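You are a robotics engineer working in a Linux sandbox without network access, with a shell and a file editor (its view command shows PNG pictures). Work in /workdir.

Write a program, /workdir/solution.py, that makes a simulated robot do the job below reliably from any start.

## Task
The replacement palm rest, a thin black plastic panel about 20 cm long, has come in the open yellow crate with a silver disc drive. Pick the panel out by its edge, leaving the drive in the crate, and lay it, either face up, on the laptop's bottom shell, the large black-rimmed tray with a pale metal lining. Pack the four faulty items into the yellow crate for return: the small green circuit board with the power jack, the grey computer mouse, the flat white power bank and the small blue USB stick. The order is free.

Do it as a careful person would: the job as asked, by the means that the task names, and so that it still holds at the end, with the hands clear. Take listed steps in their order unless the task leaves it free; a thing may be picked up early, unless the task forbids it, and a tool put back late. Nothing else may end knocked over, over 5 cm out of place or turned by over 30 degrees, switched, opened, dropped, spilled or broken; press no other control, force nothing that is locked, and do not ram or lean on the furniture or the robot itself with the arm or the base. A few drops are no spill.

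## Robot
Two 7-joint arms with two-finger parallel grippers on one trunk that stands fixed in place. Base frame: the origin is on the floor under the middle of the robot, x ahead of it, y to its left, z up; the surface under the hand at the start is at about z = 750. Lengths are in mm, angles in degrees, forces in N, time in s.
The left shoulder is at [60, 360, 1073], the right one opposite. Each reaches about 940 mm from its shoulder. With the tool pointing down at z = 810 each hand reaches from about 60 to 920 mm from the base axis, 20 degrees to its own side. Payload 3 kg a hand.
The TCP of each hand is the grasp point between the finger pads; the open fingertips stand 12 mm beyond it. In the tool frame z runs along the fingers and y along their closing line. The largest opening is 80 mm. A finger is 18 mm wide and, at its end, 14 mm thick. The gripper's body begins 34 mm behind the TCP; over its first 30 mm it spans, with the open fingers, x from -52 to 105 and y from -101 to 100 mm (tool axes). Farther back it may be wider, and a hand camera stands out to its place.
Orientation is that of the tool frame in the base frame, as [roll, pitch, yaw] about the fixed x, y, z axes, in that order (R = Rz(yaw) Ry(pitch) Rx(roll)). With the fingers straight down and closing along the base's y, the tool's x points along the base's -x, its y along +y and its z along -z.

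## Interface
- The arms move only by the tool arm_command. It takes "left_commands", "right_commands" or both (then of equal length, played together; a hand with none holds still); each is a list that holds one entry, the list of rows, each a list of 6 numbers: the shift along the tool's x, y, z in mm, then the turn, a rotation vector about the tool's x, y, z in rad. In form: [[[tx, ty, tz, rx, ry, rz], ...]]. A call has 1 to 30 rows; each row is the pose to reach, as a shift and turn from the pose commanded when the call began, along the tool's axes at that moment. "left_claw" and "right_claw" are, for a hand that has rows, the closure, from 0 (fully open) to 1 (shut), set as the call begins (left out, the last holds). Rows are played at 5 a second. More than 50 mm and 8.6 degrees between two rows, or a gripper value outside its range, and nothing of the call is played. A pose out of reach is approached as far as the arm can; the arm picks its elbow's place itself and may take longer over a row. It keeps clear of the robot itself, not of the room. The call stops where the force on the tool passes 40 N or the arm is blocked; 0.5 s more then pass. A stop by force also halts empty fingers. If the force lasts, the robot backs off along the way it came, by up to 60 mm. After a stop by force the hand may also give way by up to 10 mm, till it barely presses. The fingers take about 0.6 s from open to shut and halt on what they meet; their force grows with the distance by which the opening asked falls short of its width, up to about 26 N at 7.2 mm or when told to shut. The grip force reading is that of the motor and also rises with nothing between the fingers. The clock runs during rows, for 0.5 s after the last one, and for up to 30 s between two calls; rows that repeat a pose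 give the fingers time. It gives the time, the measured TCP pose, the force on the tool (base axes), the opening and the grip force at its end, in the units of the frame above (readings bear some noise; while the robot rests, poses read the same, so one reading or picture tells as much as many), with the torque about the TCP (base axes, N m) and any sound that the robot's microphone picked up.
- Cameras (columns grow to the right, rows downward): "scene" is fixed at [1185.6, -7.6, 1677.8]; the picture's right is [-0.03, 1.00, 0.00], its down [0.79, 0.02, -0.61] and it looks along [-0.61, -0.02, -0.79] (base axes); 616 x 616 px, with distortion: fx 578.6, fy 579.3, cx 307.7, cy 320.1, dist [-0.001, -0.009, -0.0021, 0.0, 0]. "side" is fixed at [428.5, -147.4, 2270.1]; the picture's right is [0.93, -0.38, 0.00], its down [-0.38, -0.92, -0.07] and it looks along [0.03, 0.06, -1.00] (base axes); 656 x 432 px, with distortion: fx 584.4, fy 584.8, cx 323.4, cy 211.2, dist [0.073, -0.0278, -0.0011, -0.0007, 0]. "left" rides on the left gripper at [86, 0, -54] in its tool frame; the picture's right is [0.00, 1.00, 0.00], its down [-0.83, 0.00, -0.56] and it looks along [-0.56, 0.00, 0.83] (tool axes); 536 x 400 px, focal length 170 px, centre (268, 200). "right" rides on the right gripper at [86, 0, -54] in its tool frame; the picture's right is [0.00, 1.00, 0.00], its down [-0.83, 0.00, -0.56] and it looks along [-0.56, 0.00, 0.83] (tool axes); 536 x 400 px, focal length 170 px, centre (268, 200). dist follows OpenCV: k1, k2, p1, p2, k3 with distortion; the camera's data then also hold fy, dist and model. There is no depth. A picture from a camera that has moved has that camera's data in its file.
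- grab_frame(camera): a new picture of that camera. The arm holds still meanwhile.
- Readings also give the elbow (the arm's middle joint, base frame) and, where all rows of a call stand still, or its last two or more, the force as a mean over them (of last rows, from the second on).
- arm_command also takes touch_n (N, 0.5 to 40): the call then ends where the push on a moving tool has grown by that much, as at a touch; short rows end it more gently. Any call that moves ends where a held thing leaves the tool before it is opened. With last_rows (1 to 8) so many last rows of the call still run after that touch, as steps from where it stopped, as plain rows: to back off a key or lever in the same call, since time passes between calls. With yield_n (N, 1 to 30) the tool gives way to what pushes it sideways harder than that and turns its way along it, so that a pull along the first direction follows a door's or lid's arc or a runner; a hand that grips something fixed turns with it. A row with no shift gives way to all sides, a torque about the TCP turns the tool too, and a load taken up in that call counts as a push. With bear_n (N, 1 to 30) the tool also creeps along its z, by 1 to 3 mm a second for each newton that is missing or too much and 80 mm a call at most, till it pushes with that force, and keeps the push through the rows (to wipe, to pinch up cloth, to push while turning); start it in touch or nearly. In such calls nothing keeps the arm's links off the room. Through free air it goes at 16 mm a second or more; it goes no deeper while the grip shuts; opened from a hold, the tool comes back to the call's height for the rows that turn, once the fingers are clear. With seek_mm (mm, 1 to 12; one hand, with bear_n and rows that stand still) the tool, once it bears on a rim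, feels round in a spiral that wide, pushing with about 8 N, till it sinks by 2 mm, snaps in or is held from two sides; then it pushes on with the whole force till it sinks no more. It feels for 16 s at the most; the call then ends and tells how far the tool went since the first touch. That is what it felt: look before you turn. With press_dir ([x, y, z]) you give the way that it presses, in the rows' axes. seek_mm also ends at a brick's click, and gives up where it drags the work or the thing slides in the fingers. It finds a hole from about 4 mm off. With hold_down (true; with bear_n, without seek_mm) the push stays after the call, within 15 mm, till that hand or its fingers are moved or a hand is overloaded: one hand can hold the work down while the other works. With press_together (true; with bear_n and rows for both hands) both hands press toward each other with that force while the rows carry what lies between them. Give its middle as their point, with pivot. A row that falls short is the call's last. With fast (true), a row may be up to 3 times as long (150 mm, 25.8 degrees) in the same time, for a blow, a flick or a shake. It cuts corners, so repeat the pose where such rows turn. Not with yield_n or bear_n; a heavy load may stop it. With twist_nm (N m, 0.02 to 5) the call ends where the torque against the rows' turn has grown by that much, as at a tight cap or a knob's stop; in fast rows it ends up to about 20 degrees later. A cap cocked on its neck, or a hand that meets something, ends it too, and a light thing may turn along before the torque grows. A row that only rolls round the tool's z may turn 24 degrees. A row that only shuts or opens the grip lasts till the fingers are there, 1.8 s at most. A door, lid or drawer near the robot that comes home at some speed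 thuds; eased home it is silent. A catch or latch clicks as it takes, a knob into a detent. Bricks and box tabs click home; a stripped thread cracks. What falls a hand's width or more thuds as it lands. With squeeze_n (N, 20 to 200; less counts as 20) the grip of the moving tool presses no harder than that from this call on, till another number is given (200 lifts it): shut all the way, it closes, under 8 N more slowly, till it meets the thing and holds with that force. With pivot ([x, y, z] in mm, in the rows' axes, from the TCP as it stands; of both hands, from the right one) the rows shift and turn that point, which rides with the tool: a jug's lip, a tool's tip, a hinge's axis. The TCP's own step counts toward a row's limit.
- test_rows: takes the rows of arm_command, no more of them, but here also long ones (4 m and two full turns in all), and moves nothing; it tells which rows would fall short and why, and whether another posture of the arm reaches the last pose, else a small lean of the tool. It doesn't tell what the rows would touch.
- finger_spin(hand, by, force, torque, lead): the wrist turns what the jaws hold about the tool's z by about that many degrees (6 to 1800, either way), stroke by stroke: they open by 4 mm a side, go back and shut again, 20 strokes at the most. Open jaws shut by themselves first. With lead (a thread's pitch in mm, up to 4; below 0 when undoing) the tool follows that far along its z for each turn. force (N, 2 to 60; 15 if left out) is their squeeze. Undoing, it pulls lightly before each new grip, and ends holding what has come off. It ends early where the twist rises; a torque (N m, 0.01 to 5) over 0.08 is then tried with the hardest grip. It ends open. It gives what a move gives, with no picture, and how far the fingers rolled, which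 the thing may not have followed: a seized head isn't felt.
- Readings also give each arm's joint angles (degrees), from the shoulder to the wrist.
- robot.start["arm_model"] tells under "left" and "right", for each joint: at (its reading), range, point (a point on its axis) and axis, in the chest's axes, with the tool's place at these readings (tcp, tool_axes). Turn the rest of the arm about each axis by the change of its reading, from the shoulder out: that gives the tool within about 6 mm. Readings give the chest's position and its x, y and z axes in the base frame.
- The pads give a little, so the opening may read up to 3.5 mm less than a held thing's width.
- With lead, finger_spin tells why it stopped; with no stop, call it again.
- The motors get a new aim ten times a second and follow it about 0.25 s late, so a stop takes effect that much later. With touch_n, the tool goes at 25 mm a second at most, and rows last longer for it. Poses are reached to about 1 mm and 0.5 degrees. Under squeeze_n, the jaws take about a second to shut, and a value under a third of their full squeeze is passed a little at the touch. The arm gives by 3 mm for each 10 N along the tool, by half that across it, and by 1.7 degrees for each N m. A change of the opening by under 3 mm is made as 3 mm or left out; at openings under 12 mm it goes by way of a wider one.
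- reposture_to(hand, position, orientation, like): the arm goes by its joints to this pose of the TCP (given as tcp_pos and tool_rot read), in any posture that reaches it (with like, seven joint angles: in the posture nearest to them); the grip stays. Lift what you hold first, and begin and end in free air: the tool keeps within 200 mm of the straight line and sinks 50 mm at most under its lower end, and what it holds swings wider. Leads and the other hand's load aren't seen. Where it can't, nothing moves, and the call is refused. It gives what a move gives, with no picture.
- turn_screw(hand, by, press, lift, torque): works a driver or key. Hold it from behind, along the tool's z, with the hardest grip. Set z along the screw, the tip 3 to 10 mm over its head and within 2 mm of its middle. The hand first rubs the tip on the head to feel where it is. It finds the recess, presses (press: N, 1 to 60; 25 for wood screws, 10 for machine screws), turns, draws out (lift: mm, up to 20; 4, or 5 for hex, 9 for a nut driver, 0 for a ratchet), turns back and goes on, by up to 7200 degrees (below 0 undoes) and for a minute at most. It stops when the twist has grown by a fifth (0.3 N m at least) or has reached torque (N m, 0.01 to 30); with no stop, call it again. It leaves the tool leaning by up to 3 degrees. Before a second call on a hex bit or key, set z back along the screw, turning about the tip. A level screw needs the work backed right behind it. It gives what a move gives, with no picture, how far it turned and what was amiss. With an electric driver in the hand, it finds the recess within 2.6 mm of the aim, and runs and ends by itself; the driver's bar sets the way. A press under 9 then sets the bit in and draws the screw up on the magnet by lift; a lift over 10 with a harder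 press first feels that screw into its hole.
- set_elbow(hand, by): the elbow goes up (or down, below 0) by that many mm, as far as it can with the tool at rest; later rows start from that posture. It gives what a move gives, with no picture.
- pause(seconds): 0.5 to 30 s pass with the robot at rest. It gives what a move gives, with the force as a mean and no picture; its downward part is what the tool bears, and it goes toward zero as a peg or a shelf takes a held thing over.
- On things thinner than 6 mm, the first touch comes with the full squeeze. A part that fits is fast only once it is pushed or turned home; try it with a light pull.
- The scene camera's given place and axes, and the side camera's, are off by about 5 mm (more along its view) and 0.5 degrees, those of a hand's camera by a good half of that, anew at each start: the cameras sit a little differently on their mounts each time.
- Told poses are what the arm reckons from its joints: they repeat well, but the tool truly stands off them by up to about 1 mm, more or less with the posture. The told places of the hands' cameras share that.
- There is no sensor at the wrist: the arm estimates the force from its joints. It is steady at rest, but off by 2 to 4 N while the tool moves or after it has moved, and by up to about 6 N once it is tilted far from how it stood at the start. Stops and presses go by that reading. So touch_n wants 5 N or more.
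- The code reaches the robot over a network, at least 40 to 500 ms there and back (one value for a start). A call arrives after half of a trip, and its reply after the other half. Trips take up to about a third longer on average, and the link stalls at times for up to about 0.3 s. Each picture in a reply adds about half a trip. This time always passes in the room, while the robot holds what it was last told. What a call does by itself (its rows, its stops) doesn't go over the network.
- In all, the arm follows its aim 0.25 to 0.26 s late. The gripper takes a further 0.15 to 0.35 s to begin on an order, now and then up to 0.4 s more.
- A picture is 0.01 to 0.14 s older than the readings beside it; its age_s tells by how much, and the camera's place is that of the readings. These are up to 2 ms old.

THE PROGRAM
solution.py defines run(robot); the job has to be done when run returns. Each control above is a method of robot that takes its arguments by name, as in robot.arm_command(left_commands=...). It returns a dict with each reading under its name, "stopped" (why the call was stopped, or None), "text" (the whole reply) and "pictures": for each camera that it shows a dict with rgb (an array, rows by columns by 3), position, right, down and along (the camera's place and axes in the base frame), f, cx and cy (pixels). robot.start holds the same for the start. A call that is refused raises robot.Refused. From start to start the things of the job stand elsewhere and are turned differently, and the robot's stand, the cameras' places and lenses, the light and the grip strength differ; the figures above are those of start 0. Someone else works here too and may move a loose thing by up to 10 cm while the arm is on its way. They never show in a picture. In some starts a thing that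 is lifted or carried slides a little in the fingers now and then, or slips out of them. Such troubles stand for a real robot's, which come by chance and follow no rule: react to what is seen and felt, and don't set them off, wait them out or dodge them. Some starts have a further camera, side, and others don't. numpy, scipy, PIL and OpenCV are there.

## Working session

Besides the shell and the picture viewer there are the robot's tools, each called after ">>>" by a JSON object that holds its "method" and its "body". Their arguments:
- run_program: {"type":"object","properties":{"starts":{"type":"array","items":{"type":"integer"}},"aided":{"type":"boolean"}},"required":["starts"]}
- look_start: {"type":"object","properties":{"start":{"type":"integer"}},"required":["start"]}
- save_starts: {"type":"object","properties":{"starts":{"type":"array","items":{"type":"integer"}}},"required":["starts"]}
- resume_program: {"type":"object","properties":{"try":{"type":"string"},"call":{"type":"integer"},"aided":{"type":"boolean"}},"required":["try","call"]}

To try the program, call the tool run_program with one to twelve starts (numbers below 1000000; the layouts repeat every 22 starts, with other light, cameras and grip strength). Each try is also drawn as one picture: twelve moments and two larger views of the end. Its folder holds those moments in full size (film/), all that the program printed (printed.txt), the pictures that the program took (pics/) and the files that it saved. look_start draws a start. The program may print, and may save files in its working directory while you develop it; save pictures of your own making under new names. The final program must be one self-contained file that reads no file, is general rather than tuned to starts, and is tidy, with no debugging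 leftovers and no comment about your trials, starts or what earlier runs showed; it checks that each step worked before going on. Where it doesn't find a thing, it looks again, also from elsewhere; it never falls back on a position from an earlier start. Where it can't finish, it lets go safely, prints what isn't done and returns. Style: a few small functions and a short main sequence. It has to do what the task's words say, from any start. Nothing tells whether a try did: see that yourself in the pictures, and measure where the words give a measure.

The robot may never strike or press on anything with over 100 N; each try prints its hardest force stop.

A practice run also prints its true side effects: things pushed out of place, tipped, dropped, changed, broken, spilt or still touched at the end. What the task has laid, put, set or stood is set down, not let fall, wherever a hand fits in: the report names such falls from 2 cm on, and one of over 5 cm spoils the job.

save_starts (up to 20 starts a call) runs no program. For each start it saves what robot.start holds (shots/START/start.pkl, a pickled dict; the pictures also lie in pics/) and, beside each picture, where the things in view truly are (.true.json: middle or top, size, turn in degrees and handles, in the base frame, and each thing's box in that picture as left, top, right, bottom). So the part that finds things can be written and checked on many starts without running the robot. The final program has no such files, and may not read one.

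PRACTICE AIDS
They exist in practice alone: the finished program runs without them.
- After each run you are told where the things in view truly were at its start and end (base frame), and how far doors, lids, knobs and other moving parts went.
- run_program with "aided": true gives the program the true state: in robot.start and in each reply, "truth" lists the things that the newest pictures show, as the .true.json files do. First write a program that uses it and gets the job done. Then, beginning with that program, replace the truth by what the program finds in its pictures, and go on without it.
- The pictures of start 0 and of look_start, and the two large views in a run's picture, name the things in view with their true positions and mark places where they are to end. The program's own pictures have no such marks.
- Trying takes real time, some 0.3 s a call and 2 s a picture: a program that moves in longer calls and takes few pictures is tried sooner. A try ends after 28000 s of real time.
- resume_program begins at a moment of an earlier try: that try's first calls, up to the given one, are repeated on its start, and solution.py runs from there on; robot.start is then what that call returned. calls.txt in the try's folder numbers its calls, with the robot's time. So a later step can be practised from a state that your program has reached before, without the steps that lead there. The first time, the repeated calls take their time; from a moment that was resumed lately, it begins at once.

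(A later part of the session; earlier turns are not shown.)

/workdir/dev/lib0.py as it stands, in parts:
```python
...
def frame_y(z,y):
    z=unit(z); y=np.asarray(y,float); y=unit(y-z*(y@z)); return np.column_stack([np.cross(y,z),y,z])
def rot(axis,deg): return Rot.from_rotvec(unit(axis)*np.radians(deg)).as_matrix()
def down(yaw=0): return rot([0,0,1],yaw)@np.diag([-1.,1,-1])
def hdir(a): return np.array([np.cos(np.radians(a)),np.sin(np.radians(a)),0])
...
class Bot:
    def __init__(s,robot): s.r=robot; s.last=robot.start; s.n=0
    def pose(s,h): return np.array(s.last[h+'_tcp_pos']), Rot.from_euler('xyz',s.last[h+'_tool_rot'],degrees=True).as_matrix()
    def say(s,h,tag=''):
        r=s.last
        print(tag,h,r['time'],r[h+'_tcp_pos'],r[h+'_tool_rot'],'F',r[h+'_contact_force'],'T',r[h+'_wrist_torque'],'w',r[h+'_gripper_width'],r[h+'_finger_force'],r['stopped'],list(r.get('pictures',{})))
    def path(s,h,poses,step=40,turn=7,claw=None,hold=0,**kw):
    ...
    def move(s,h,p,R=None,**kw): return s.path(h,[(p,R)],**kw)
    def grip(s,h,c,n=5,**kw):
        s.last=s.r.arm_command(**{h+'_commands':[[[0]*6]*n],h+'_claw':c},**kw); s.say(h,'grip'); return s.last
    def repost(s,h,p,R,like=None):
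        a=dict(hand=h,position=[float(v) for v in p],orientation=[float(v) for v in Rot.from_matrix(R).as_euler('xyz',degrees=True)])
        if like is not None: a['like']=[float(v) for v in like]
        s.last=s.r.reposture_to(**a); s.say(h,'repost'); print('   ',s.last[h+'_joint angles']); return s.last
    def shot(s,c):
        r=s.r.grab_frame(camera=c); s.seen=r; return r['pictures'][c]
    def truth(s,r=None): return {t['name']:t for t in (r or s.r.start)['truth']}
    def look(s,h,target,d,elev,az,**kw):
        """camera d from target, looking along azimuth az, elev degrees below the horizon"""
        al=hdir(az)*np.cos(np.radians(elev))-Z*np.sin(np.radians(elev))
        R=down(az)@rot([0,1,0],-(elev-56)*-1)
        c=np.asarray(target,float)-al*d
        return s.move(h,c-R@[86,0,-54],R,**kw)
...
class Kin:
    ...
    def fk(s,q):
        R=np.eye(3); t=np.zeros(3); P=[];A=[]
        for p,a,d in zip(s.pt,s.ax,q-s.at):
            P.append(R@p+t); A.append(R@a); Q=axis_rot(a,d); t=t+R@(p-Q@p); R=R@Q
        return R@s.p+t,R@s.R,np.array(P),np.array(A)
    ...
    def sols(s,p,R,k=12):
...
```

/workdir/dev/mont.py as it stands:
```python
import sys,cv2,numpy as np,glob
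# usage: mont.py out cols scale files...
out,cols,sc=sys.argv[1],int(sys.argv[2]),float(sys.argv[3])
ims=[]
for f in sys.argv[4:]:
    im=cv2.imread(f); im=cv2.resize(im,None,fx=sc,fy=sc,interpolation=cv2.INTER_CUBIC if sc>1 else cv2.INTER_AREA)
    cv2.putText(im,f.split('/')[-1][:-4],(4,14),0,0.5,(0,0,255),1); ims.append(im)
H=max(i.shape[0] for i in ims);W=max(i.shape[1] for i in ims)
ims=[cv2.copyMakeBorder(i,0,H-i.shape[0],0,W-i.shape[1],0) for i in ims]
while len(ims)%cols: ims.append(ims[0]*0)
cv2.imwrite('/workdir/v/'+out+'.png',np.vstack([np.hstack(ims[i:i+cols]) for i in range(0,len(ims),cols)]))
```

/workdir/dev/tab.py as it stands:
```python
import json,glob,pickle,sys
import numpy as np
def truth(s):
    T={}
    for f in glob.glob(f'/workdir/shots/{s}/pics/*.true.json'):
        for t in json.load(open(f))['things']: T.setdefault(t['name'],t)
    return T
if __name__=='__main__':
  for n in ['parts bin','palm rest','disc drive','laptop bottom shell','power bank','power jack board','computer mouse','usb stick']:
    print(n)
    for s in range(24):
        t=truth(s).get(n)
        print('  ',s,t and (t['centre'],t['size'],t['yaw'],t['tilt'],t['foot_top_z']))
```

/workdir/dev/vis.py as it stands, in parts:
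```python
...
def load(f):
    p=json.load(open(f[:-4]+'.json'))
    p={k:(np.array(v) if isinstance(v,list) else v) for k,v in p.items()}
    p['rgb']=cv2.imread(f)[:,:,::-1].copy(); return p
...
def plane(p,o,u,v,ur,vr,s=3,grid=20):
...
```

```bash
cd /workdir; ls runs/011_start3; python3 - <<'E'
exec(open('dev/lib0.py').read())
st,log=pickle.load(open('runs/011_start3/kinlog.pkl','rb'))
np.set_printoptions(precision=0,suppress=True,linewidth=170)
K=Kin(st,'left')
log=log[1:]
for a,b in zip(log,log[1:]):
    q=np.radians(a[3]); p0,R0=a[2]; p1,R1=b[2]
    rv=Rot.from_matrix(R0.T@R1).as_rotvec()
    for k in range(1,11):
        p=p0+(p1-p0)*k/10; R=R0@Rot.from_rotvec(rv*k/10).as_matrix()
        for it in range(3):
            t,Q,P,A=K.fk(q); e=np.r_[(p-t)/300,Rot.from_matrix(R@Q.T).as_rotvec()]
            J=np.vstack([np.cross(A,t-P).T/300,A.T]); q=q+np.linalg.pinv(J)@e
    n=np.linalg.svd(J)[2][-1]; n*=np.sign(n[0])
    print(round(b[1]-a[1],1),np.array(b[3]),'null %5.1f'%((np.array(b[3])-np.degrees(q))@n),n*10,'elb',K.fk(np.radians(b[3]))[2][3],'err %.1f'%np.linalg.norm(K.fk(np.radians(b[3]))[0]-p1))
E
```

```text
calls.txt
film
film.png
kinlog.pkl
pics
printed.txt
solution.py
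0.9 [ -9.   0.   2. 148.  84.  94. -58.] null   0.1 [ 7. -0. -7. -0.  0.  0. -0.] elb [ 145.  370. 1388.] err 0.6
1.0 [ -6.   3.   5. 148.  89.  90. -61.] null  -0.0 [ 7. -0. -7. -0.  0.  0. -0.] elb [ 159.  364. 1384.] err 0.7
1.0 [ -3.   7.   8. 147.  93.  88. -64.] null   0.1 [ 7. -0. -7.  0.  0.  1.  0.] elb [ 180.  356. 1377.] err 0.5
1.3 [ -0.   2.  10. 153. 108.  81. -67.] null   0.0 [ 7. -0. -7.  0.  0.  0.  0.] elb [ 152.  346. 1386.] err 0.4
1.4 [  3.  -2.  14. 158. 124.  77. -70.] null   0.1 [ 7.  0. -7. -0. -0. -0. -0.] elb [ 128.  338. 1391.] err 0.3
1.4 [  7.  -5.  18. 161. 143.  72. -75.] null   0.1 [ 7.  0. -7. -0. -0. -0. -0.] elb [ 107.  329. 1395.] err 0.5
1.4 [ 12.  -6.  22. 162. 162.  68. -81.] null   0.0 [ 7.  0. -7. -0. -0. -0. -1.] elb [  94.  322. 1395.] err 0.4
3.0 [ 114.  -79. -101.  159.  164.   55. -163.] null 162.6 [ 7.  0. -7.  0. -0.  0. -1.] elb [ 263.  612. 1118.] err 0.5
1.4 [ 120.  -91. -105.  161.  164.   71. -175.] null -12.8 [1. 7. 2. 0. 3. 2. 6.] elb [ 287.  593. 1047.] err 0.6
1.3 [ 131.  -93. -106.  160.  164.   92. -178.] null   2.5 [2. 6. 2. 0. 4. 2. 5.] elb [ 327.  544. 1032.] err 0.5
1.4 [ 144.  -96. -106.  157.  164.  112. -180.] null   3.1 [2. 6. 2. 0. 6. 2. 5.] elb [ 360.  478. 1017.] err 0.5
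1.4 [ 156.  -99. -104.  151.  162.  128. -182.] null   0.3 [1. 5. 1. 0. 6. 2. 5.] elb [ 375.  412. 1003.] err 0.4
1.3 [ 144.  -96. -106.  157.  164.  112. -179.] null   0.2 [2. 6. 2. 0. 6. 2. 5.] elb [ 360.  478. 1019.] err 0.6
1.4 [ 131.  -94. -106.  160.  164.   93. -178.] null  -3.6 [2. 6. 2. 0. 4. 2. 5.] elb [ 326.  544. 1029.] err 0.6
1.4 [ 120.  -90. -105.  161.  164.   72. -175.] null  -1.4 [2. 7. 2. 0. 3. 2. 6.] elb [ 288.  593. 1050.] err 0.7
1.3 [ 114.  -84. -102.  158.  163.   53. -168.] null   4.7 [1. 7. 2. 0. 0. 2. 7.] elb [ 260.  618. 1087.] err 0.9
1.4 [ 110.  -79.  -99.  155.  157.   36. -156.] null   8.9 [ 1.  6.  2.  1. -2.  2.  7.] elb [ 241.  627. 1122.] err 0.8
1.4 [ 107.  -79.  -96.  150.  145.   21. -142.] null   9.4 [ 0.  5.  1.  1. -4.  2.  8.] elb [ 230.  633. 1127.] err 0.4
1.3 [ 106.  -88.  -92.  146.  124.    3. -124.] null -14.3 [ 0. -2. -1. -1.  6. -2. -8.] elb [ 226.  641. 1081.] err 0.3
2.0 [101. -71. -91. 153.  76.  19. -68.] null -31.0 [ 0.  4. -1. -1.  6.  3. -6.] elb [ 200.  638. 1172.] err 0.1
1.4 [101. -61. -95. 150.  59.  35. -53.] null   0.0 [ 1.  6. -0. -1.  6.  4. -4.] elb [ 192.  619. 1222.] err 0.4
1.2 [ 96. -45. -82. 151.  56.  31. -39.] null  -0.1 [ 1. -5. -1.  1. -6. -4.  4.] elb [ 165.  566. 1303.] err 0.9
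1.1 [ 86. -30. -67. 151.  48.  31. -22.] null  -0.4 [ 3. -4. -3.  1. -6. -3.  4.] elb [ 127.  496. 1362.] err 0.6
1.2 [ 71. -22. -47. 149.  31.  34.  -0.] null  -0.9 [ 5. -2. -5.  0. -5. -1.  3.] elb [  95.  443. 1387.] err 0.5
1.3 [ 60. -18. -33. 144.  10.  43.  20.] null  -0.8 [ 6. -1. -6.  0. -3. -0.  3.] elb [  83.  410. 1395.] err 0.5
1.2 [ 56. -13. -25. 137.  -7.  55.  36.] null  -1.0 [ 7. -1. -7. -0. -2.  0.  2.] elb [  89.  379. 1398.] err 0.7
1.3 [ 56.  -2. -23. 126.  -1.  56.  49.] null  -0.9 [ 7. -0. -7. -0. -0.  0.  0.] elb [ 122.  325. 1392.] err 0.7
1.2 [ 56.   9. -22. 113.   4.  59.  62.] null  -0.8 [ 7.  0. -7. -0.  1.  0. -1.] elb [ 155.  275. 1374.] err 0.5
1.2 [ 58.  20. -25.  98.  10.  64.  75.] null   4.1 [ 6.  1. -7. -0.  3.  0. -2.] elb [ 184.  226. 1344.] err 0.8
1.2 [ 56.  33. -25.  79.  14.  71.  91.] null  -0.6 [ 5.  1. -7. -0.  4.  1. -2.] elb [ 219.  184. 1297.] err 1.5
1.3 [ 51.  50. -24.  49.  18.  83. 107.] null  -0.4 [ 3.  1. -7. -0.  6.  1. -2.] elb [ 271.  156. 1216.] err 0.6
```

```bash
cd /workdir; python3 - <<'E'
import sys; sys.path.insert(0,'dev')
from vis import *
p=load('runs/006_start1/pics/003_right.png')
a=plane(p,[0,0,750],[0,1,0],[1,0,0],(-500,400),(-100,500),s=1,grid=50)
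p=load('runs/008_start10/pics/'+sorted(f for f in __import__('os').listdir('runs/008_start10/pics') if f.endswith('left.png'))[1])
b=plane(p,[0,0,750],[0,1,0],[1,0,0],(-400,300),(50,650),s=1,grid=50)
cv2.imwrite('v/a.png',np.hstack([a,b]))
E
```

```text
(no output)
```

View /workdir/v/a.png

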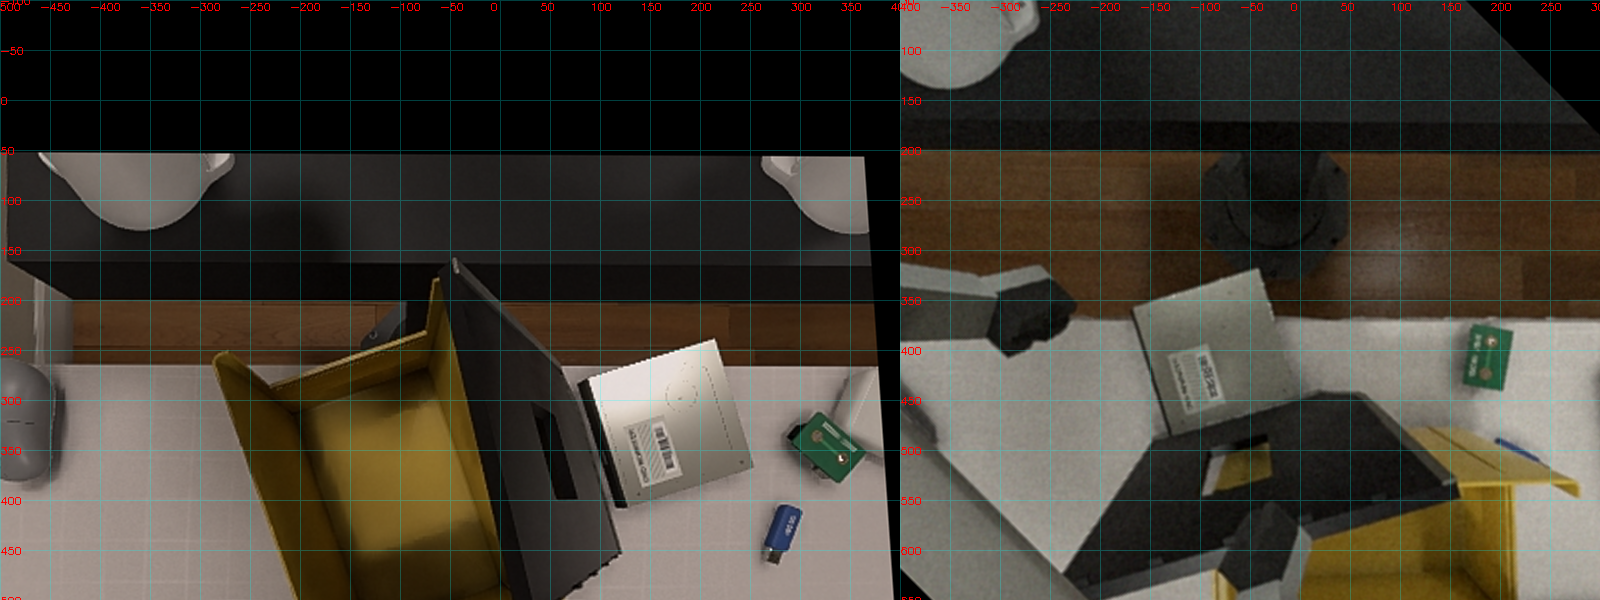

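```bash
cd /workdir; cat > dev/e1.py <<'E'
def run(robot):
    b=Bot(robot); T=b.truth()
    b.say=lambda h,tag='': (print('   STOP',b.last['stopped'][:60],b.last[h+'_tcp_pos'],b.last[h+'_contact_force']) if b.last['stopped'] else None)
    def tr(tag,c='scene',names=('palm rest','disc drive','parts bin')):
        b.shot(c); t=b.truth(b.seen)
        print(tag,*[(*map(int,t[n]['centre']),int(t[n]['yaw']),t[n]['tilt']) for n in names if n in t])
    def best(h,p,R):
        q=max(Kin(robot.start,h).sols(np.array(p,float),R,20),key=lambda s:min(s[1],25)-abs(s[0][1])*10)[0]; b.repost(h,p,R,like=np.degrees(q))
    if T['palm rest']['tilt']>10:
        h='right'; b.move('left',[450,450,1150],down(0))
        n=hdir(18); a=np.cross(Z,n); e=np.array([398,-80,750])-n*64+a*25; far=e+n*128
        z=rot(a,40)@n; up=rot(a,40)@Z; R=frame_y(z,up)
        if R[1,0]>0: R=frame_y(z,-up)
        b.move(h,[350,-200,1050],down(0)); best(h,e+up*25-n*40+Z*150,R)
        P=lambda f: far+rot(a,f)@(e-far)+up*25+z*12
        b.move(h,P(0)-Z*4-n*40,R,claw=1-50/80,step=20); b.move(h,P(0)-Z*4,R,step=5); tr('under',h)
        b.path(h,[(P(f),R) for f in range(0,41,4)],step=5); tr('lifted',h)
        b.move(h,P(40)-up*18,R,claw=1,step=6,hold=5); tr('pinched',h); print(b.last['right_gripper_width'])
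        p,_=b.pose(h); b.move(h,p+Z*250-n*30,R)
        s=hdir(2); Q=frame_y(-Z,s*np.sign(R[:,1]@n)); k=np.array([548,52,0])
        b.move(h,k+Z*1100,Q); b.move(h,k+Z*880,Q); b.move(h,k+Z*800,Q,step=8,touch_n=5); print(b.pose(h)[0])
        p,_=b.pose(h); foot=k+Z*754; W=rot(np.cross(Z,s),20); b.move(h,foot+W@(p-foot),W@Q,step=5)
        b.grip(h,.6); tr('in'); b.move(h,foot+W@(p-foot+Z*100),W@Q,step=10); tr('out')
        return
    b.move('right',[450,-450,1150],down(0))
    R=frame_y([0,-1,0],-Z)
    if R[0,0]>0: R=frame_y([0,-1,0],Z)
    b.move('left',[400,200,1100],down(0)); best('left',[360,80,1000],R)
    b.move('left',[360,80,880],R)
    b.move('left',[360,-26,880],R,step=15,claw=0.6)
    b.grip('left',1)
    b.move('left',[360,-26,910],R,step=5)
    k=np.array([412,-129,0.]); s=hdir(-88); a=np.cross(Z,s); R1=rot(Z,2)@R
    def P(sE,zE,th):
        Q=rot(a,th)
        return k+s*sE+Z*zE+Q@(-s*176+Z*4.5),Q@R1
    b.path('left',[P(66,900,0)],step=15,turn=3); tr('over')
    b.path('left',[P(64,870,8),P(64,848,14)],step=5,turn=1.5); tr(14)
    b.path('left',[P(64,835,19)],step=2,turn=.4); tr(19)
    b.path('left',[P(63,810,30),P(62,785,42),P(61,758,54)],step=5,turn=1.5); tr(54)
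    b.path('left',[P(0,758,68)],step=5,turn=1.5); tr(68)
    b.path('left',[P(-40,758,80)],step=5,turn=1.5); tr(80)
    b.path('left',[P(-67,758,90)],step=3,turn=1.5); tr(90)
    b.path('left',[P(-67,900,90)],step=15); tr('out')
    print(b.last['left_joint angles'])
    k=np.array([731,-67+102,0.]); s=hdir(-90); a=np.cross(Z,s); R1=R
    b.path('left',[P(120,900,45),P(120,810,12)]); tr('shell')
    b.path('left',[P(120,770,12)],step=5,touch_n=5); tr('down')
    b.grip('left',.8); p,R=b.pose('left'); b.move('left',p-R[:,2]*60,step=8); tr('released'); b.move('left',p-R[:,2]*60+[0,100,200]); b.move('left',[450,400,1100],down(0))
    h='right'; R=down(-88); p=np.array([412-8,-129,0])+R[:,0]*27
    b.move(h,p+Z*1000,R,claw=1); b.move(h,p+Z*860,R); b.move(h,p+Z*760,R,step=8,touch_n=5); tr('probe'); print(b.pose(h)[0]); b.shot('side'); b.move(h,p+Z*1000,R)
E
./mk dev/lib0.py dev/e1.py
```

```text
(no output)
```

>>> {"method": "run_program", "body": {"starts": [21,10], "aided": true}}

```text
start 21: the program ran to its end; ended at 65 s after 38 calls; force stops 0; side effects: none; picture: runs/012_start21/film.png
truly, at the start (base frame, mm): palm rest middle [360.0, -100.0, 881.0], turned -180.0 degrees; laptop bottom shell middle [731.0, -67.0, 775.0], turned 90.0 degrees; power bank middle [397.0, 459.0, 757.0], turned -165.0 degrees; parts bin middle [412.0, -129.0, 812.0], turned -88.0 degrees; power jack board middle [376.0, 294.0, 757.0], turned -54.0 degrees; computer mouse middle [374.0, -367.0, 769.0], turned 31.0 degrees; usb stick middle [505.0, 129.0, 754.0], turned 48.0 degrees; disc drive eject button middle [377.0, -173.0, 890.0], slid to -0.0 (shut 0.0, open 2.0); disc drive middle [356.0, -108.0, 890.0], turned -173.0 degrees; disc drive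 tray middle [352.0, -119.0, 889.0], slid to 0.0 (shut 0.0, open 95.0); small plastic cup middle [600.0, 430.0, 772.0], turned 90.0 degrees; steel parts dish middle [630.0, 250.0, 759.0], turned 86.0 degrees; tweezers leg middle [552.0, 203.0, 754.0], turned to -0.0 degrees (shut 0.0, open 6.0); tweezers middle [558.0, 206.0, 754.0], turned 90.0 degrees; foam swab middle [618.0, 484.0, 753.0], turned 1.0 degrees; multimeter dial middle [669.0, 550.0, 783.0], turned to 0.0 degrees (shut 0.0, open 120.0)
truly, at the end (base frame, mm): palm rest middle [727.0, 51.0, 788.0], turned 174.0 degrees; laptop bottom shell middle [731.0, -67.0, 775.0], turned 90.0 degrees; power bank middle [397.0, 459.0, 757.0], turned -165.0 degrees; parts bin middle [411.0, -133.0, 812.0], turned -88.0 degrees; power jack board middle [376.0, 294.0, 757.0], turned -54.0 degrees; computer mouse middle [374.0, -367.0, 769.0], turned 31.0 degrees; usb stick middle [505.0, 129.0, 754.0], turned 48.0 degrees; disc drive middle [409.0, -127.0, 760.0], turned -178.0 degrees; disc drive tray middle [405.0, -144.0, 759.0], slid to 6.5 (shut 0.0, open 95.0); small plastic cup middle [600.0, 430.0, 772.0], turned 90.0 degrees; foam swab middle [618.0, 484.0, 753.0], turned 1.0 degrees; tweezers leg middle [552.0, 203.0, 754.0], turned to -0.0 degrees (shut 0.0, open 6.0); multimeter dial middle [669.0, 550.0, 783.0], turned to 0.0 degrees (shut 0.0, open 120.0); laptop display middle [746.0, -81.0, 758.0], turned 90.0 degrees; tweezers middle [558.0, 206.0, 754.0], turned 90.0 degrees; steel parts dish middle [630.0, 250.0, 759.0], turned 86.0 degrees
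truly, parts that move: disc drive eject button slides from 0 (shut) to 2 (open) mm: -0 at the start, -0 to 1.2 on the way, -0 at the end; disc drive tray slides from 0 (shut) to 95 (open) mm: 0 at the start, 0 to 6.5 on the way, 6.5 at the end; tweezers leg turns from 0 (shut) to 6 (open) degrees: -0 at the start, -0 to -0 on the way, -0 at the end; multimeter dial turns from 0 (shut) to 120 (open) degrees: 0 at the start, 0 to 0 on the way, 0 at the end; bench socket switch turns from -14 (shut) to 14 (open) degrees: -14 at the start, -14 to -14 on the way, -14 at the end; bit case lid turns from 0 (shut) to 180 (open) degrees: 180 at the start, 180 to 180 on the way, 180 at the end; fan rotor turns from 0 (shut) to 360 (open) degrees: 0 at the start, 0 to 0 on the way, 0 at the end
    [26.1, -7.2, -10.9, 162.9, 103.6, 82.8, -67.0]
over (410, -92, 905, -178, 1) (406, -100, 914, -171, 1) (412, -129, 812, -88, 0)
14 (409, -96, 880, -178, 14) (405, -106, 887, -171, 14) (412, -129, 812, -88, 0)
19 (410, -98, 873, -178, 19) (409, -131, 871, -174, 19) (412, -129, 812, -88, 0)
54 (411, -133, 845, -178, 55) (411, -165, 815, -178, 55) (412, -139, 812, -88, 0)
68 (410, -97, 856, -178, 68) (411, -156, 804, -178, 42) (412, -140, 812, -88, 0)
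80 (410, -78, 860, -178, 80) (410, -147, 790, -178, 27) (412, -140, 812, -88, 0)
90 (409, -70, 861, -178, 89) (410, -137, 772, -178, 11) (412, -134, 813, -88, 0)
out (410, -68, 1003, -178, 90) (409, -127, 760, -178, 0) (411, -133, 812, -88, 0)
[67.9, 0.9, -17.4, 116.6, 0.3, 63.0, 52.0]
shell (730, 16, 839, -180, 12) (411, -133, 812, -88, 0)
   STOP stopped in row 5 (left hand): the force on the tool changed  [730.4, 86.6, 839.0] [-2.2, -0.1, 1.0]
down (730, 14, 825, -180, 12) (411, -133, 812, -88, 0)
released (726, 52, 816, 177, 22) (411, -133, 812, -88, 0)
   STOP stopped in row 10 (right hand): the force on the tool change [403.0, -101.9, 792.3] [-1.0, 0.9, 1.5]
probe (727, 51, 788, 174, 4) (409, -127, 760, -178, 0) (411, -133, 812, -88, 0)
[ 403.  -101.9  792.3]

start 10: the program ran to its end; ended at 44 s after 19 calls; force stops 0; side effects: disc drive tipped; disc drive was pushed out of place; picture: runs/012_start10/film.png
truly, at the start (base frame, mm): palm rest middle [468.0, -41.0, 839.0], turned -164.0 degrees; laptop bottom shell middle [831.0, -17.0, 775.0], turned 90.0 degrees; power bank middle [478.0, 343.0, 758.0], turned 97.0 degrees; parts bin middle [548.0, 52.0, 812.0], turned -178.0 degrees; power jack board middle [403.0, 183.0, 757.0], turned 170.0 degrees; computer mouse middle [469.0, -404.0, 769.0], turned -47.0 degrees; usb stick middle [503.0, 220.0, 754.0], turned 63.0 degrees; tweezers leg middle [652.0, 253.0, 754.0], turned to -0.0 degrees (shut 0.0, open 6.0); tweezers middle [658.0, 256.0, 754.0], turned 90.0 degrees; steel parts dish middle [730.0, 300.0, 759.0], turned 86.0 degrees; small plastic cup middle [700.0, 480.0, 772.0], turned 90.0 degrees
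truly, at the end (base frame, mm): palm rest middle [470.0, -41.0, 839.0], turned -159.0 degrees; laptop bottom shell middle [831.0, -17.0, 775.0], turned 90.0 degrees; power bank middle [478.0, 343.0, 758.0], turned 97.0 degrees; parts bin middle [560.0, 55.0, 812.0], turned -179.0 degrees; power jack board middle [403.0, 183.0, 757.0], turned 170.0 degrees; computer mouse middle [469.0, -404.0, 769.0], turned -47.0 degrees; usb stick middle [503.0, 220.0, 754.0], turned 63.0 degrees; disc drive tray middle [564.0, 19.0, 762.0], slid to 0.0 (shut 0.0, open 95.0); disc drive middle [559.0, 29.0, 760.0], turned 1.0 degrees; tweezers middle [658.0, 256.0, 754.0], turned 90.0 degrees; tweezers leg middle [652.0, 253.0, 754.0], turned to -0.0 degrees (shut 0.0, open 6.0); laptop display middle [846.0, -31.0, 758.0], turned 90.0 degrees; steel parts dish middle [730.0, 300.0, 759.0], turned 86.0 degrees; laptop speaker middle [883.0, 224.0, 756.0], turned 105.0 degrees; modem card middle [878.0, 265.0, 754.0], turned 78.0 degrees; bit case lid middle [914.0, 247.0, 753.0], turned to 180.0 degrees (shut 0.0, open 180.0)
truly, parts that move: tweezers leg turns from 0 (shut) to 6 (open) degrees: -0 at the start, -0 to -0 on the way, -0 at the end; disc drive tray slides from 0 (shut) to 95 (open) mm: 0 at the start, 0 to 0 on the way, 0 at the end; disc drive eject button slides from 0 (shut) to 2 (open) mm: -0 at the start, -0 to -0 on the way, -0 at the end; bit case lid turns from 0 (shut) to 180 (open) degrees: 180 at the start, 180 to 180 on the way, 180 at the end
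    [25.2, -18.4, 27.5, 165.8, -120.9, 22.3, 61.9]
under (468, -41, 839, -164, 84) (398, -80, 756, -162, 0) (548, 52, 812, -178, 0)
lifted (465, -42, 839, -162, 90) (416, -74, 796, -163, 40) (548, 52, 812, -178, 0)
pinched (467, -42, 839, 18, 92) (417, -73, 796, -162, 39) (549, 53, 812, -178, 0)
12.6
   STOP stopped in row 3 (right hand): the force on the tool changed [547.8, 52.1, 872.6] [1.2, 0.2, -0.8]
[547.8  52.1 872.6]
in (470, -41, 839, -159, 90) (574, 29, 819, 2, 114) (554, 54, 817, -178, 4)
out (470, -41, 839, -159, 90) (559, 29, 760, 1, 180) (560, 55, 812, -179, 0)
```

```bash
cd /workdir; cat > dev/e1.py <<'E'
def run(robot):
    b=Bot(robot); T=b.truth()
    b.say=lambda h,tag='': (print('   STOP',b.last['stopped'][:60],b.last[h+'_tcp_pos'],b.last[h+'_contact_force']) if b.last['stopped'] else None)
    def tr(tag,c='left',names=('palm rest','disc drive','parts bin')):
        b.shot(c); t=b.truth(b.seen)
        print(tag,*[(*map(int,t[n]['centre']),int(t[n]['yaw']),t[n]['tilt']) for n in names if n in t],[t[n]['now'] for n in ('disc drive tray','disc drive eject button') if n in t])
    def best(h,p,R):
        q=max(Kin(robot.start,h).sols(np.array(p,float),R,20),key=lambda s:min(s[1],25)-abs(s[0][1])*10)[0]; b.repost(h,p,R,like=np.degrees(q))
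    b.move('right',[450,-450,1150],down(0))
    R=frame_y([0,-1,0],-Z)
    if R[0,0]>0: R=frame_y([0,-1,0],Z)
    b.move('left',[400,200,1100],down(0)); best('left',[360,80,1000],R)
    b.move('left',[360,80,880],R)
    b.move('left',[360,-26,880],R,step=15,claw=0.6)
    b.grip('left',1)
    b.move('left',[360,-26,910],R,step=5)
    k=np.array([412,-129,0.]); s=hdir(-88); a=np.cross(Z,s); R1=rot(Z,2)@R
    def P(sE,zE,th):
        Q=rot(a,th)
        return k+s*sE+Z*zE+Q@(-s*176+Z*4.5),Q@R1
    b.path('left',[P(66,900,0)],step=15,turn=3); tr('over')
    b.path('left',[P(64,870,8),P(64,848,14)],step=5,turn=1.5); tr(14)
    for th in (16,17,18,19,22): b.path('left',[P(64-(th-14)*.2,848-(th-14)*2.6,th)],step=2,turn=.4); tr(th)
    for w in [(58,810,30),(53,785,42),(46,760,54),(0,758,68),(-40,758,80),(-65,758,90)]: b.path('left',[P(*w)],step=5,turn=1.5); tr(w[2])
    b.path('left',[P(-65,900,90)],step=15); tr('out')
E
./mk dev/lib0.py dev/e1.py
```

```text
(no output)
```

>>> {"method": "run_program", "body": {"starts": [21], "aided": true}}

```text
start 21: the program ran to its end; ended at 44 s after 35 calls; force stops 0; side effects: palm rest is still touched; picture: runs/013_start21/film.png
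truly, at the start (base frame, mm): palm rest middle [360.0, -100.0, 881.0], turned -180.0 degrees; laptop bottom shell middle [731.0, -67.0, 775.0], turned 90.0 degrees; power bank middle [397.0, 459.0, 757.0], turned -165.0 degrees; parts bin middle [412.0, -129.0, 812.0], turned -88.0 degrees; power jack board middle [376.0, 294.0, 757.0], turned -54.0 degrees; computer mouse middle [374.0, -367.0, 769.0], turned 31.0 degrees; usb stick middle [505.0, 129.0, 754.0], turned 48.0 degrees; disc drive eject button middle [377.0, -173.0, 890.0], slid to -0.0 (shut 0.0, open 2.0); disc drive middle [356.0, -108.0, 890.0], turned -173.0 degrees; disc drive tray middle [352.0, -119.0, 889.0], slid to 0.0 (shut 0.0, open 95.0); small plastic cup middle [600.0, 430.0, 772.0], turned 90.0 degrees; steel parts dish middle [630.0, 250.0, 759.0], turned 86.0 degrees; tweezers leg middle [552.0, 203.0, 754.0], turned to -0.0 degrees (shut 0.0, open 6.0); tweezers middle [558.0, 206.0, 754.0], turned 90.0 degrees; foam swab middle [618.0, 484.0, 753.0], turned 1.0 degrees; multimeter dial middle [669.0, 550.0, 783.0], turned to 0.0 degrees (shut 0.0, open 120.0)
truly, at the end (base frame, mm): palm rest middle [410.0, -71.0, 1001.0], turned -178.0 degrees; laptop bottom shell middle [731.0, -67.0, 775.0], turned 90.0 degrees; power bank middle [397.0, 459.0, 757.0], turned -165.0 degrees; parts bin middle [412.0, -135.0, 812.0], turned -88.0 degrees; power jack board middle [376.0, 294.0, 757.0], turned -54.0 degrees; computer mouse middle [374.0, -367.0, 769.0], turned 31.0 degrees; usb stick middle [505.0, 129.0, 754.0], turned 48.0 degrees; disc drive middle [412.0, -129.0, 760.0], turned -178.0 degrees; disc drive tray middle [408.0, -146.0, 759.0], slid to 6.3 (shut 0.0, open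 95.0); soldering iron plug middle [615.0, -520.0, 807.0], turned 90.0 degrees; bench socket switch middle [615.0, -599.0, 789.0], turned to -14.0 degrees (shut -14.0, open 14.0); tweezers middle [558.0, 206.0, 754.0], turned 90.0 degrees; tweezers leg middle [552.0, 203.0, 754.0], turned to -0.0 degrees (shut 0.0, open 6.0)
truly, parts that move: disc drive eject button slides from 0 (shut) to 2 (open) mm: -0 at the start, -0 to 1.2 on the way, -0 at the end; disc drive tray slides from 0 (shut) to 95 (open) mm: 0 at the start, 0 to 6.3 on the way, 6.3 at the end; tweezers leg turns from 0 (shut) to 6 (open) degrees: -0 at the start, -0 to -0 on the way, -0 at the end; multimeter dial turns from 0 (shut) to 120 (open) degrees: 0 at the start, 0 to 0 on the way, 0 at the end; bench socket switch turns from -14 (shut) to 14 (open) degrees: -14 at the start, -14 to -14 on the way, -14 at the end
    [26.0, -7.4, -10.6, 162.9, 103.6, 82.5, -66.7]
over (412, -93, 906, -178, 0) (408, -101, 915, -171, 0) (412, -129, 812, -88, 0) [0.0, -0.0]
14 (411, -96, 878, -178, 14) (407, -106, 885, -171, 14) (412, -129, 812, -88, 0) [0.0, -0.0]
16 (411, -96, 877, -178, 16) (408, -107, 883, -171, 16) (412, -129, 812, -88, 0) [0.0, -0.0]
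17 (411, -98, 877, -178, 17) (407, -108, 883, -171, 17) (412, -129, 812, -88, 0) [0.0, -0.0]
18 (411, -97, 874, -178, 18) (408, -114, 878, -171, 18) (412, -129, 812, -88, 0) [0.0, -0.0]
19 (411, -98, 874, -179, 20) (411, -133, 871, -175, 20) (412, -130, 813, -88, 0) [0.0, -0.0]
22 (412, -100, 871, -178, 22) (413, -136, 865, -177, 22) (412, -130, 812, -88, 0) [0.0, -0.0]
30 (412, -102, 866, -178, 30) (414, -140, 854, -178, 30) (412, -131, 812, -88, 0) [0.0, -0.0]
42 (411, -111, 857, -178, 43) (413, -148, 834, -178, 43) (412, -132, 812, -88, 0) [0.0, -0.0]
54 (412, -121, 847, -178, 54) (414, -159, 811, -178, 53) (412, -135, 812, -88, 0) [0.0, -0.0]
68 (411, -97, 854, -178, 69) (414, -152, 806, -178, 45) (412, -135, 812, -88, 0) [0.0, -0.0]
80 (412, -76, 859, -178, 81) (413, -143, 793, -178, 31) (412, -135, 812, -88, 0) [0.0, -0.0]
90 (409, -72, 860, -178, 89) (413, -138, 772, -178, 11) (412, -136, 812, -88, 0) [-0.0, 1.2]
out (410, -71, 1001, -178, 90) (412, -129, 760, -178, 0) (412, -135, 812, -88, 0) [6.3, -0.0]
```

```bash
cd /workdir; cat > dev/e1.py <<'E'
def run(robot):
    b=Bot(robot); T=b.truth()
    b.say=lambda h,tag='': (print('   STOP',b.last['stopped'][:60],b.last[h+'_tcp_pos'],b.last[h+'_contact_force']) if b.last['stopped'] else None)
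    def tr(tag,c='side',names=('palm rest','disc drive','parts bin')):
        b.shot(c); t=b.truth(b.seen)
        print(tag,*[(*map(int,t[n]['centre']),int(t[n]['yaw']),t[n]['tilt']) for n in names if n in t],[t[n]['now'] for n in ('disc drive tray','disc drive eject button') if n in t])
    def best(h,p,R):
        q=max(Kin(robot.start,h).sols(np.array(p,float),R,20),key=lambda s:min(s[1],25)-abs(s[0][1])*10)[0]; b.repost(h,p,R,like=np.degrees(q))
    P=T['palm rest']; c=np.array(P['centre']); th=P['tilt']; inside=P['foot_top_z'][0]>752
    s=hdir(P['yaw']+(90 if inside else 0)); L=102 if inside else 89
    a=np.cross(Z,s); z=rot(a,th)@s; n=rot(a,th)@Z; h='left'
    b.move('right',[450,-450,1150],down(0))
    R=frame_y(z,n)
    if R[:,0]@[-1,.3,0]<0: R=frame_y(z,-n)
    p=c-z*(L-18)-n*2
    b.move('left',[400,200,1100],down(0)); best(h,p-z*120,R)
    b.move(h,p-z*50,R,claw=.6); b.move(h,p,R,step=8); tr('at',h); b.grip(h,1); tr('grip',h)
    if inside:
        k=np.array(T['parts bin']['centre'])*[1,1,0]; E=c+z*L-n*6.5; k=k+a*((E-k)@a)
        def Q(sE,zE,t): W=rot(a,t-th); return k+s*sE+Z*zE+W@(p-E),W@R
        for w in [((E-k)@s,758,th+4),(38,758,58),(0,758,68),(-40,758,80),(-42,900,82)]: b.path(h,[Q(*w)],step=5,turn=1.5); tr(w)
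    else:
        for d in (40,80,110,130,160): b.move(h,p-z*d,R,step=4); tr(d,h)
    b.last=robot.pause(seconds=20); tr('end',h)
E
./mk dev/lib0.py dev/e1.py
```

```text
(no output)
```

>>> {"method": "run_program", "body": {"starts": [12,16], "aided": true}}

```text
start 12: the program ran to its end; ended at 47 s after 20 calls; force stops 0; side effects: palm rest is still touched; picture: runs/014_start12/film.png
truly, at the start (base frame, mm): palm rest middle [414.0, -26.0, 847.0], turned -175.0 degrees; laptop bottom shell middle [781.0, 33.0, 775.0], turned 90.0 degrees; power bank middle [428.0, 360.0, 758.0], turned -136.0 degrees; parts bin middle [425.0, -75.0, 812.0], turned 95.0 degrees; power jack board middle [550.0, 156.0, 757.0], turned 173.0 degrees; computer mouse middle [489.0, -406.0, 769.0], turned -154.0 degrees; usb stick middle [501.0, 229.0, 754.0], turned 142.0 degrees; soldering iron plug middle [665.0, -420.0, 807.0], turned 90.0 degrees; tweezers leg middle [602.0, 303.0, 754.0], turned to -0.0 degrees (shut 0.0, open 6.0); tweezers middle [608.0, 306.0, 754.0], turned 90.0 degrees; soldering iron cord middle [782.0, -227.0, 777.0]; steel parts dish middle [680.0, 350.0, 759.0], turned 86.0 degrees; bench socket switch middle [665.0, -498.0, 789.0], turned to -14.0 degrees (shut -14.0, open 14.0); disc drive middle [414.0, -53.0, 816.0], turned -175.0 degrees; disc drive tray middle [410.0, -57.0, 806.0], slid to 0.0 (shut 0.0, open 95.0); small plastic cup middle [650.0, 530.0, 772.0], turned 90.0 degrees
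truly, at the end (base frame, mm): palm rest middle [414.0, -27.0, 1002.0], turned -175.0 degrees; laptop bottom shell middle [781.0, 33.0, 775.0], turned 90.0 degrees; power bank middle [428.0, 360.0, 758.0], turned -136.0 degrees; parts bin middle [425.0, -75.0, 812.0], turned 95.0 degrees; power jack board middle [550.0, 156.0, 757.0], turned 173.0 degrees; computer mouse middle [489.0, -406.0, 769.0], turned -154.0 degrees; usb stick middle [501.0, 229.0, 754.0], turned 142.0 degrees; disc drive middle [416.0, -69.0, 760.0], turned -175.0 degrees; disc drive tray middle [412.0, -80.0, 759.0], slid to 0.0 (shut 0.0, open 95.0); soldering iron plug middle [665.0, -420.0, 807.0], turned 90.0 degrees; bench socket switch middle [665.0, -498.0, 789.0], turned to -14.0 degrees (shut -14.0, open 14.0)
truly, parts that move: tweezers leg turns from 0 (shut) to 6 (open) degrees: -0 at the start, -0 to -0 on the way, -0 at the end; bench socket switch turns from -14 (shut) to 14 (open) degrees: -14 at the start, -14 to -14 on the way, -14 at the end; disc drive tray slides from 0 (shut) to 95 (open) mm: 0 at the start, 0 to 0 on the way, 0 at the end
    [-1.3, -24.0, 36.3, 150.0, 55.3, 44.4, 0.5]
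at (414, -26, 847, -175, 62) (414, -53, 816, -175, 62) (425, -75, 812, 95, 0) [0.0]
grip (414, -26, 847, -175, 62) (414, -53, 816, -175, 62) (425, -75, 812, 95, 0) [0.0]
(np.float64(-7.625313326141931), 758, 66) (415, -32, 854, -175, 66) (415, -58, 817, -175, 66) (425, -75, 812, 95, 0) [0.0]
(38, 758, 58) (418, -65, 848, -175, 58) (418, -96, 814, -175, 58) (425, -75, 812, 95, 0) [0.0]
(0, 758, 68) (416, -43, 855, -175, 68) (417, -92, 809, -175, 51) (425, -75, 812, 95, 0) [0.0]
(-40, 758, 80) (414, -24, 859, -175, 80) (417, -86, 798, -175, 36) (425, -75, 812, 95, 0) [0.0]
(-42, 900, 82) (414, -27, 1002, -175, 82) (416, -69, 760, -175, 0) (425, -75, 812, 95, 0) [0.0]
end (414, -27, 1002, -175, 82) (416, -69, 760, -175, 0) (425, -75, 812, 95, 0) [0.0]

start 16: the program ran to its end; ended at 48 s after 20 calls; force stops 0; side effects: disc drive was pushed out of place; palm rest is still touched; picture: runs/014_start16/film.png
truly, at the start (base frame, mm): palm rest middle [395.0, -44.0, 832.0], turned -167.0 degrees; laptop bottom shell middle [781.0, -17.0, 775.0], turned 90.0 degrees; power bank middle [360.0, 326.0, 758.0], turned 168.0 degrees; parts bin middle [490.0, 7.0, 812.0], turned 13.0 degrees; power jack board middle [339.0, 133.0, 757.0], turned 98.0 degrees; computer mouse middle [543.0, -450.0, 769.0], turned -105.0 degrees; usb stick middle [464.0, 383.0, 754.0], turned 28.0 degrees; tweezers leg middle [602.0, 253.0, 754.0], turned to -0.0 degrees (shut 0.0, open 6.0); disc drive middle [359.0, -56.0, 804.0], turned -167.0 degrees; tweezers middle [608.0, 256.0, 754.0], turned 90.0 degrees; disc drive tray middle [359.0, -67.0, 800.0], slid to 0.0 (shut 0.0, open 95.0); steel parts dish middle [680.0, 300.0, 759.0], turned 86.0 degrees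; small plastic cup middle [650.0, 480.0, 772.0], turned 90.0 degrees; soldering iron cord middle [782.0, -277.0, 777.0]; soldering iron plug middle [665.0, -470.0, 807.0], turned 90.0 degrees
truly, at the end (base frame, mm): palm rest middle [465.0, -28.0, 974.0], turned -167.0 degrees; laptop bottom shell middle [781.0, -17.0, 775.0], turned 90.0 degrees; power bank middle [360.0, 326.0, 758.0], turned 168.0 degrees; parts bin middle [493.0, 8.0, 812.0], turned 14.0 degrees; power jack board middle [339.0, 133.0, 757.0], turned 98.0 degrees; computer mouse middle [543.0, -450.0, 769.0], turned -105.0 degrees; usb stick middle [464.0, 383.0, 754.0], turned 28.0 degrees; disc drive middle [362.0, -54.0, 756.0], turned -167.0 degrees; disc drive tray middle [360.0, -66.0, 755.0], slid to 0.0 (shut 0.0, open 95.0); laptop display middle [796.0, -31.0, 758.0], turned 90.0 degrees; tweezers middle [608.0, 256.0, 754.0], turned 90.0 degrees; soldering iron plug middle [665.0, -470.0, 807.0], turned 90.0 degrees; tweezers leg middle [602.0, 253.0, 754.0], turned to -0.0 degrees (shut 0.0, open 6.0); bench socket switch middle [665.0, -548.0, 789.0], turned to -14.0 degrees (shut -14.0, open 14.0)
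truly, parts that move: tweezers leg turns from 0 (shut) to 6 (open) degrees: -0 at the start, -0 to -0 on the way, -0 at the end; disc drive tray slides from 0 (shut) to 95 (open) mm: 0 at the start, 0 to 0 on the way, 0 at the end; bench socket switch turns from -14 (shut) to 14 (open) degrees: -14 at the start, -14 to -14 on the way, -14 at the end
    [23.2, 18.6, 14.2, 103.8, 16.4, 76.6, -46.3]
at (395, -44, 832, -167, 63) (359, -56, 804, -167, 52) (490, 7, 812, 13, 0) [0.0]
grip (394, -44, 832, -167, 63) (359, -56, 804, -167, 52) (490, 7, 812, 13, 0) [0.0]
40 (411, -40, 867, -167, 63) (358, -56, 804, -167, 52) (490, 7, 812, 13, 0) [0.0]
80 (430, -36, 903, -166, 63) (358, -56, 804, -167, 51) (490, 7, 812, 13, 0) [0.0]
110 (443, -34, 929, -166, 63) (362, -54, 756, -167, 0) (493, 8, 812, 14, 0) [0.0]
130 (452, -31, 947, -166, 63) (362, -54, 756, -167, 0) (493, 8, 812, 14, 0) [0.0]
160 (465, -28, 974, -167, 63) (362, -54, 756, -167, 0) (493, 8, 812, 14, 0) [0.0]
end (465, -28, 974, -167, 63) (362, -54, 756, -167, 0) (493, 8, 812, 14, 0) [0.0]
```

```bash
cd /workdir
cat > dev/e1.py <<'E'
def run(robot):
    b=Bot(robot); T=b.truth(); D={'start':{k:v for k,v in robot.start.items() if k!='pictures'},'views':[]}
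    b.say=lambda h,tag='': (print('STOP',tag,b.last['stopped'][:60]) if b.last['stopped'] else None)
    def snap(h,tag):
        p=dict(b.shot(h)); p.update(hand=h,tag=tag,tool=b.pose(h),truth=b.truth(b.seen)); D['views'].append(p)
    C=np.array(T['parts bin']['centre']); C[2]=850
    for h,o,s in (('right','left',-1),('left','right',1)):
        b.move(o,[400,-s*480,1130],down(0))
        b.look(h,[450,s*290,750],450,84,0); snap(h,'over')
        b.look(h,C,320,66,s*10); snap(h,'c1')
        b.look(h,C,320,80,-s*50); snap(h,'c2')
        b.look(h,C,340,56,-s*95); snap(h,'c3')
        if s<0:
            S=np.array(T['laptop bottom shell']['centre']); b.look(h,S,380,62,15); snap(h,'shell')
        for n in (['computer mouse'] if s<0 else ['usb stick','power jack board','power bank']):
            c=np.array(T[n]['centre']); b.look(h,c,290,76,0); snap(h,n)
    pickle.dump(D,open('data.pkl','wb'))
E
./mk dev/lib0.py dev/e1.py
```

```text
(no output)
```

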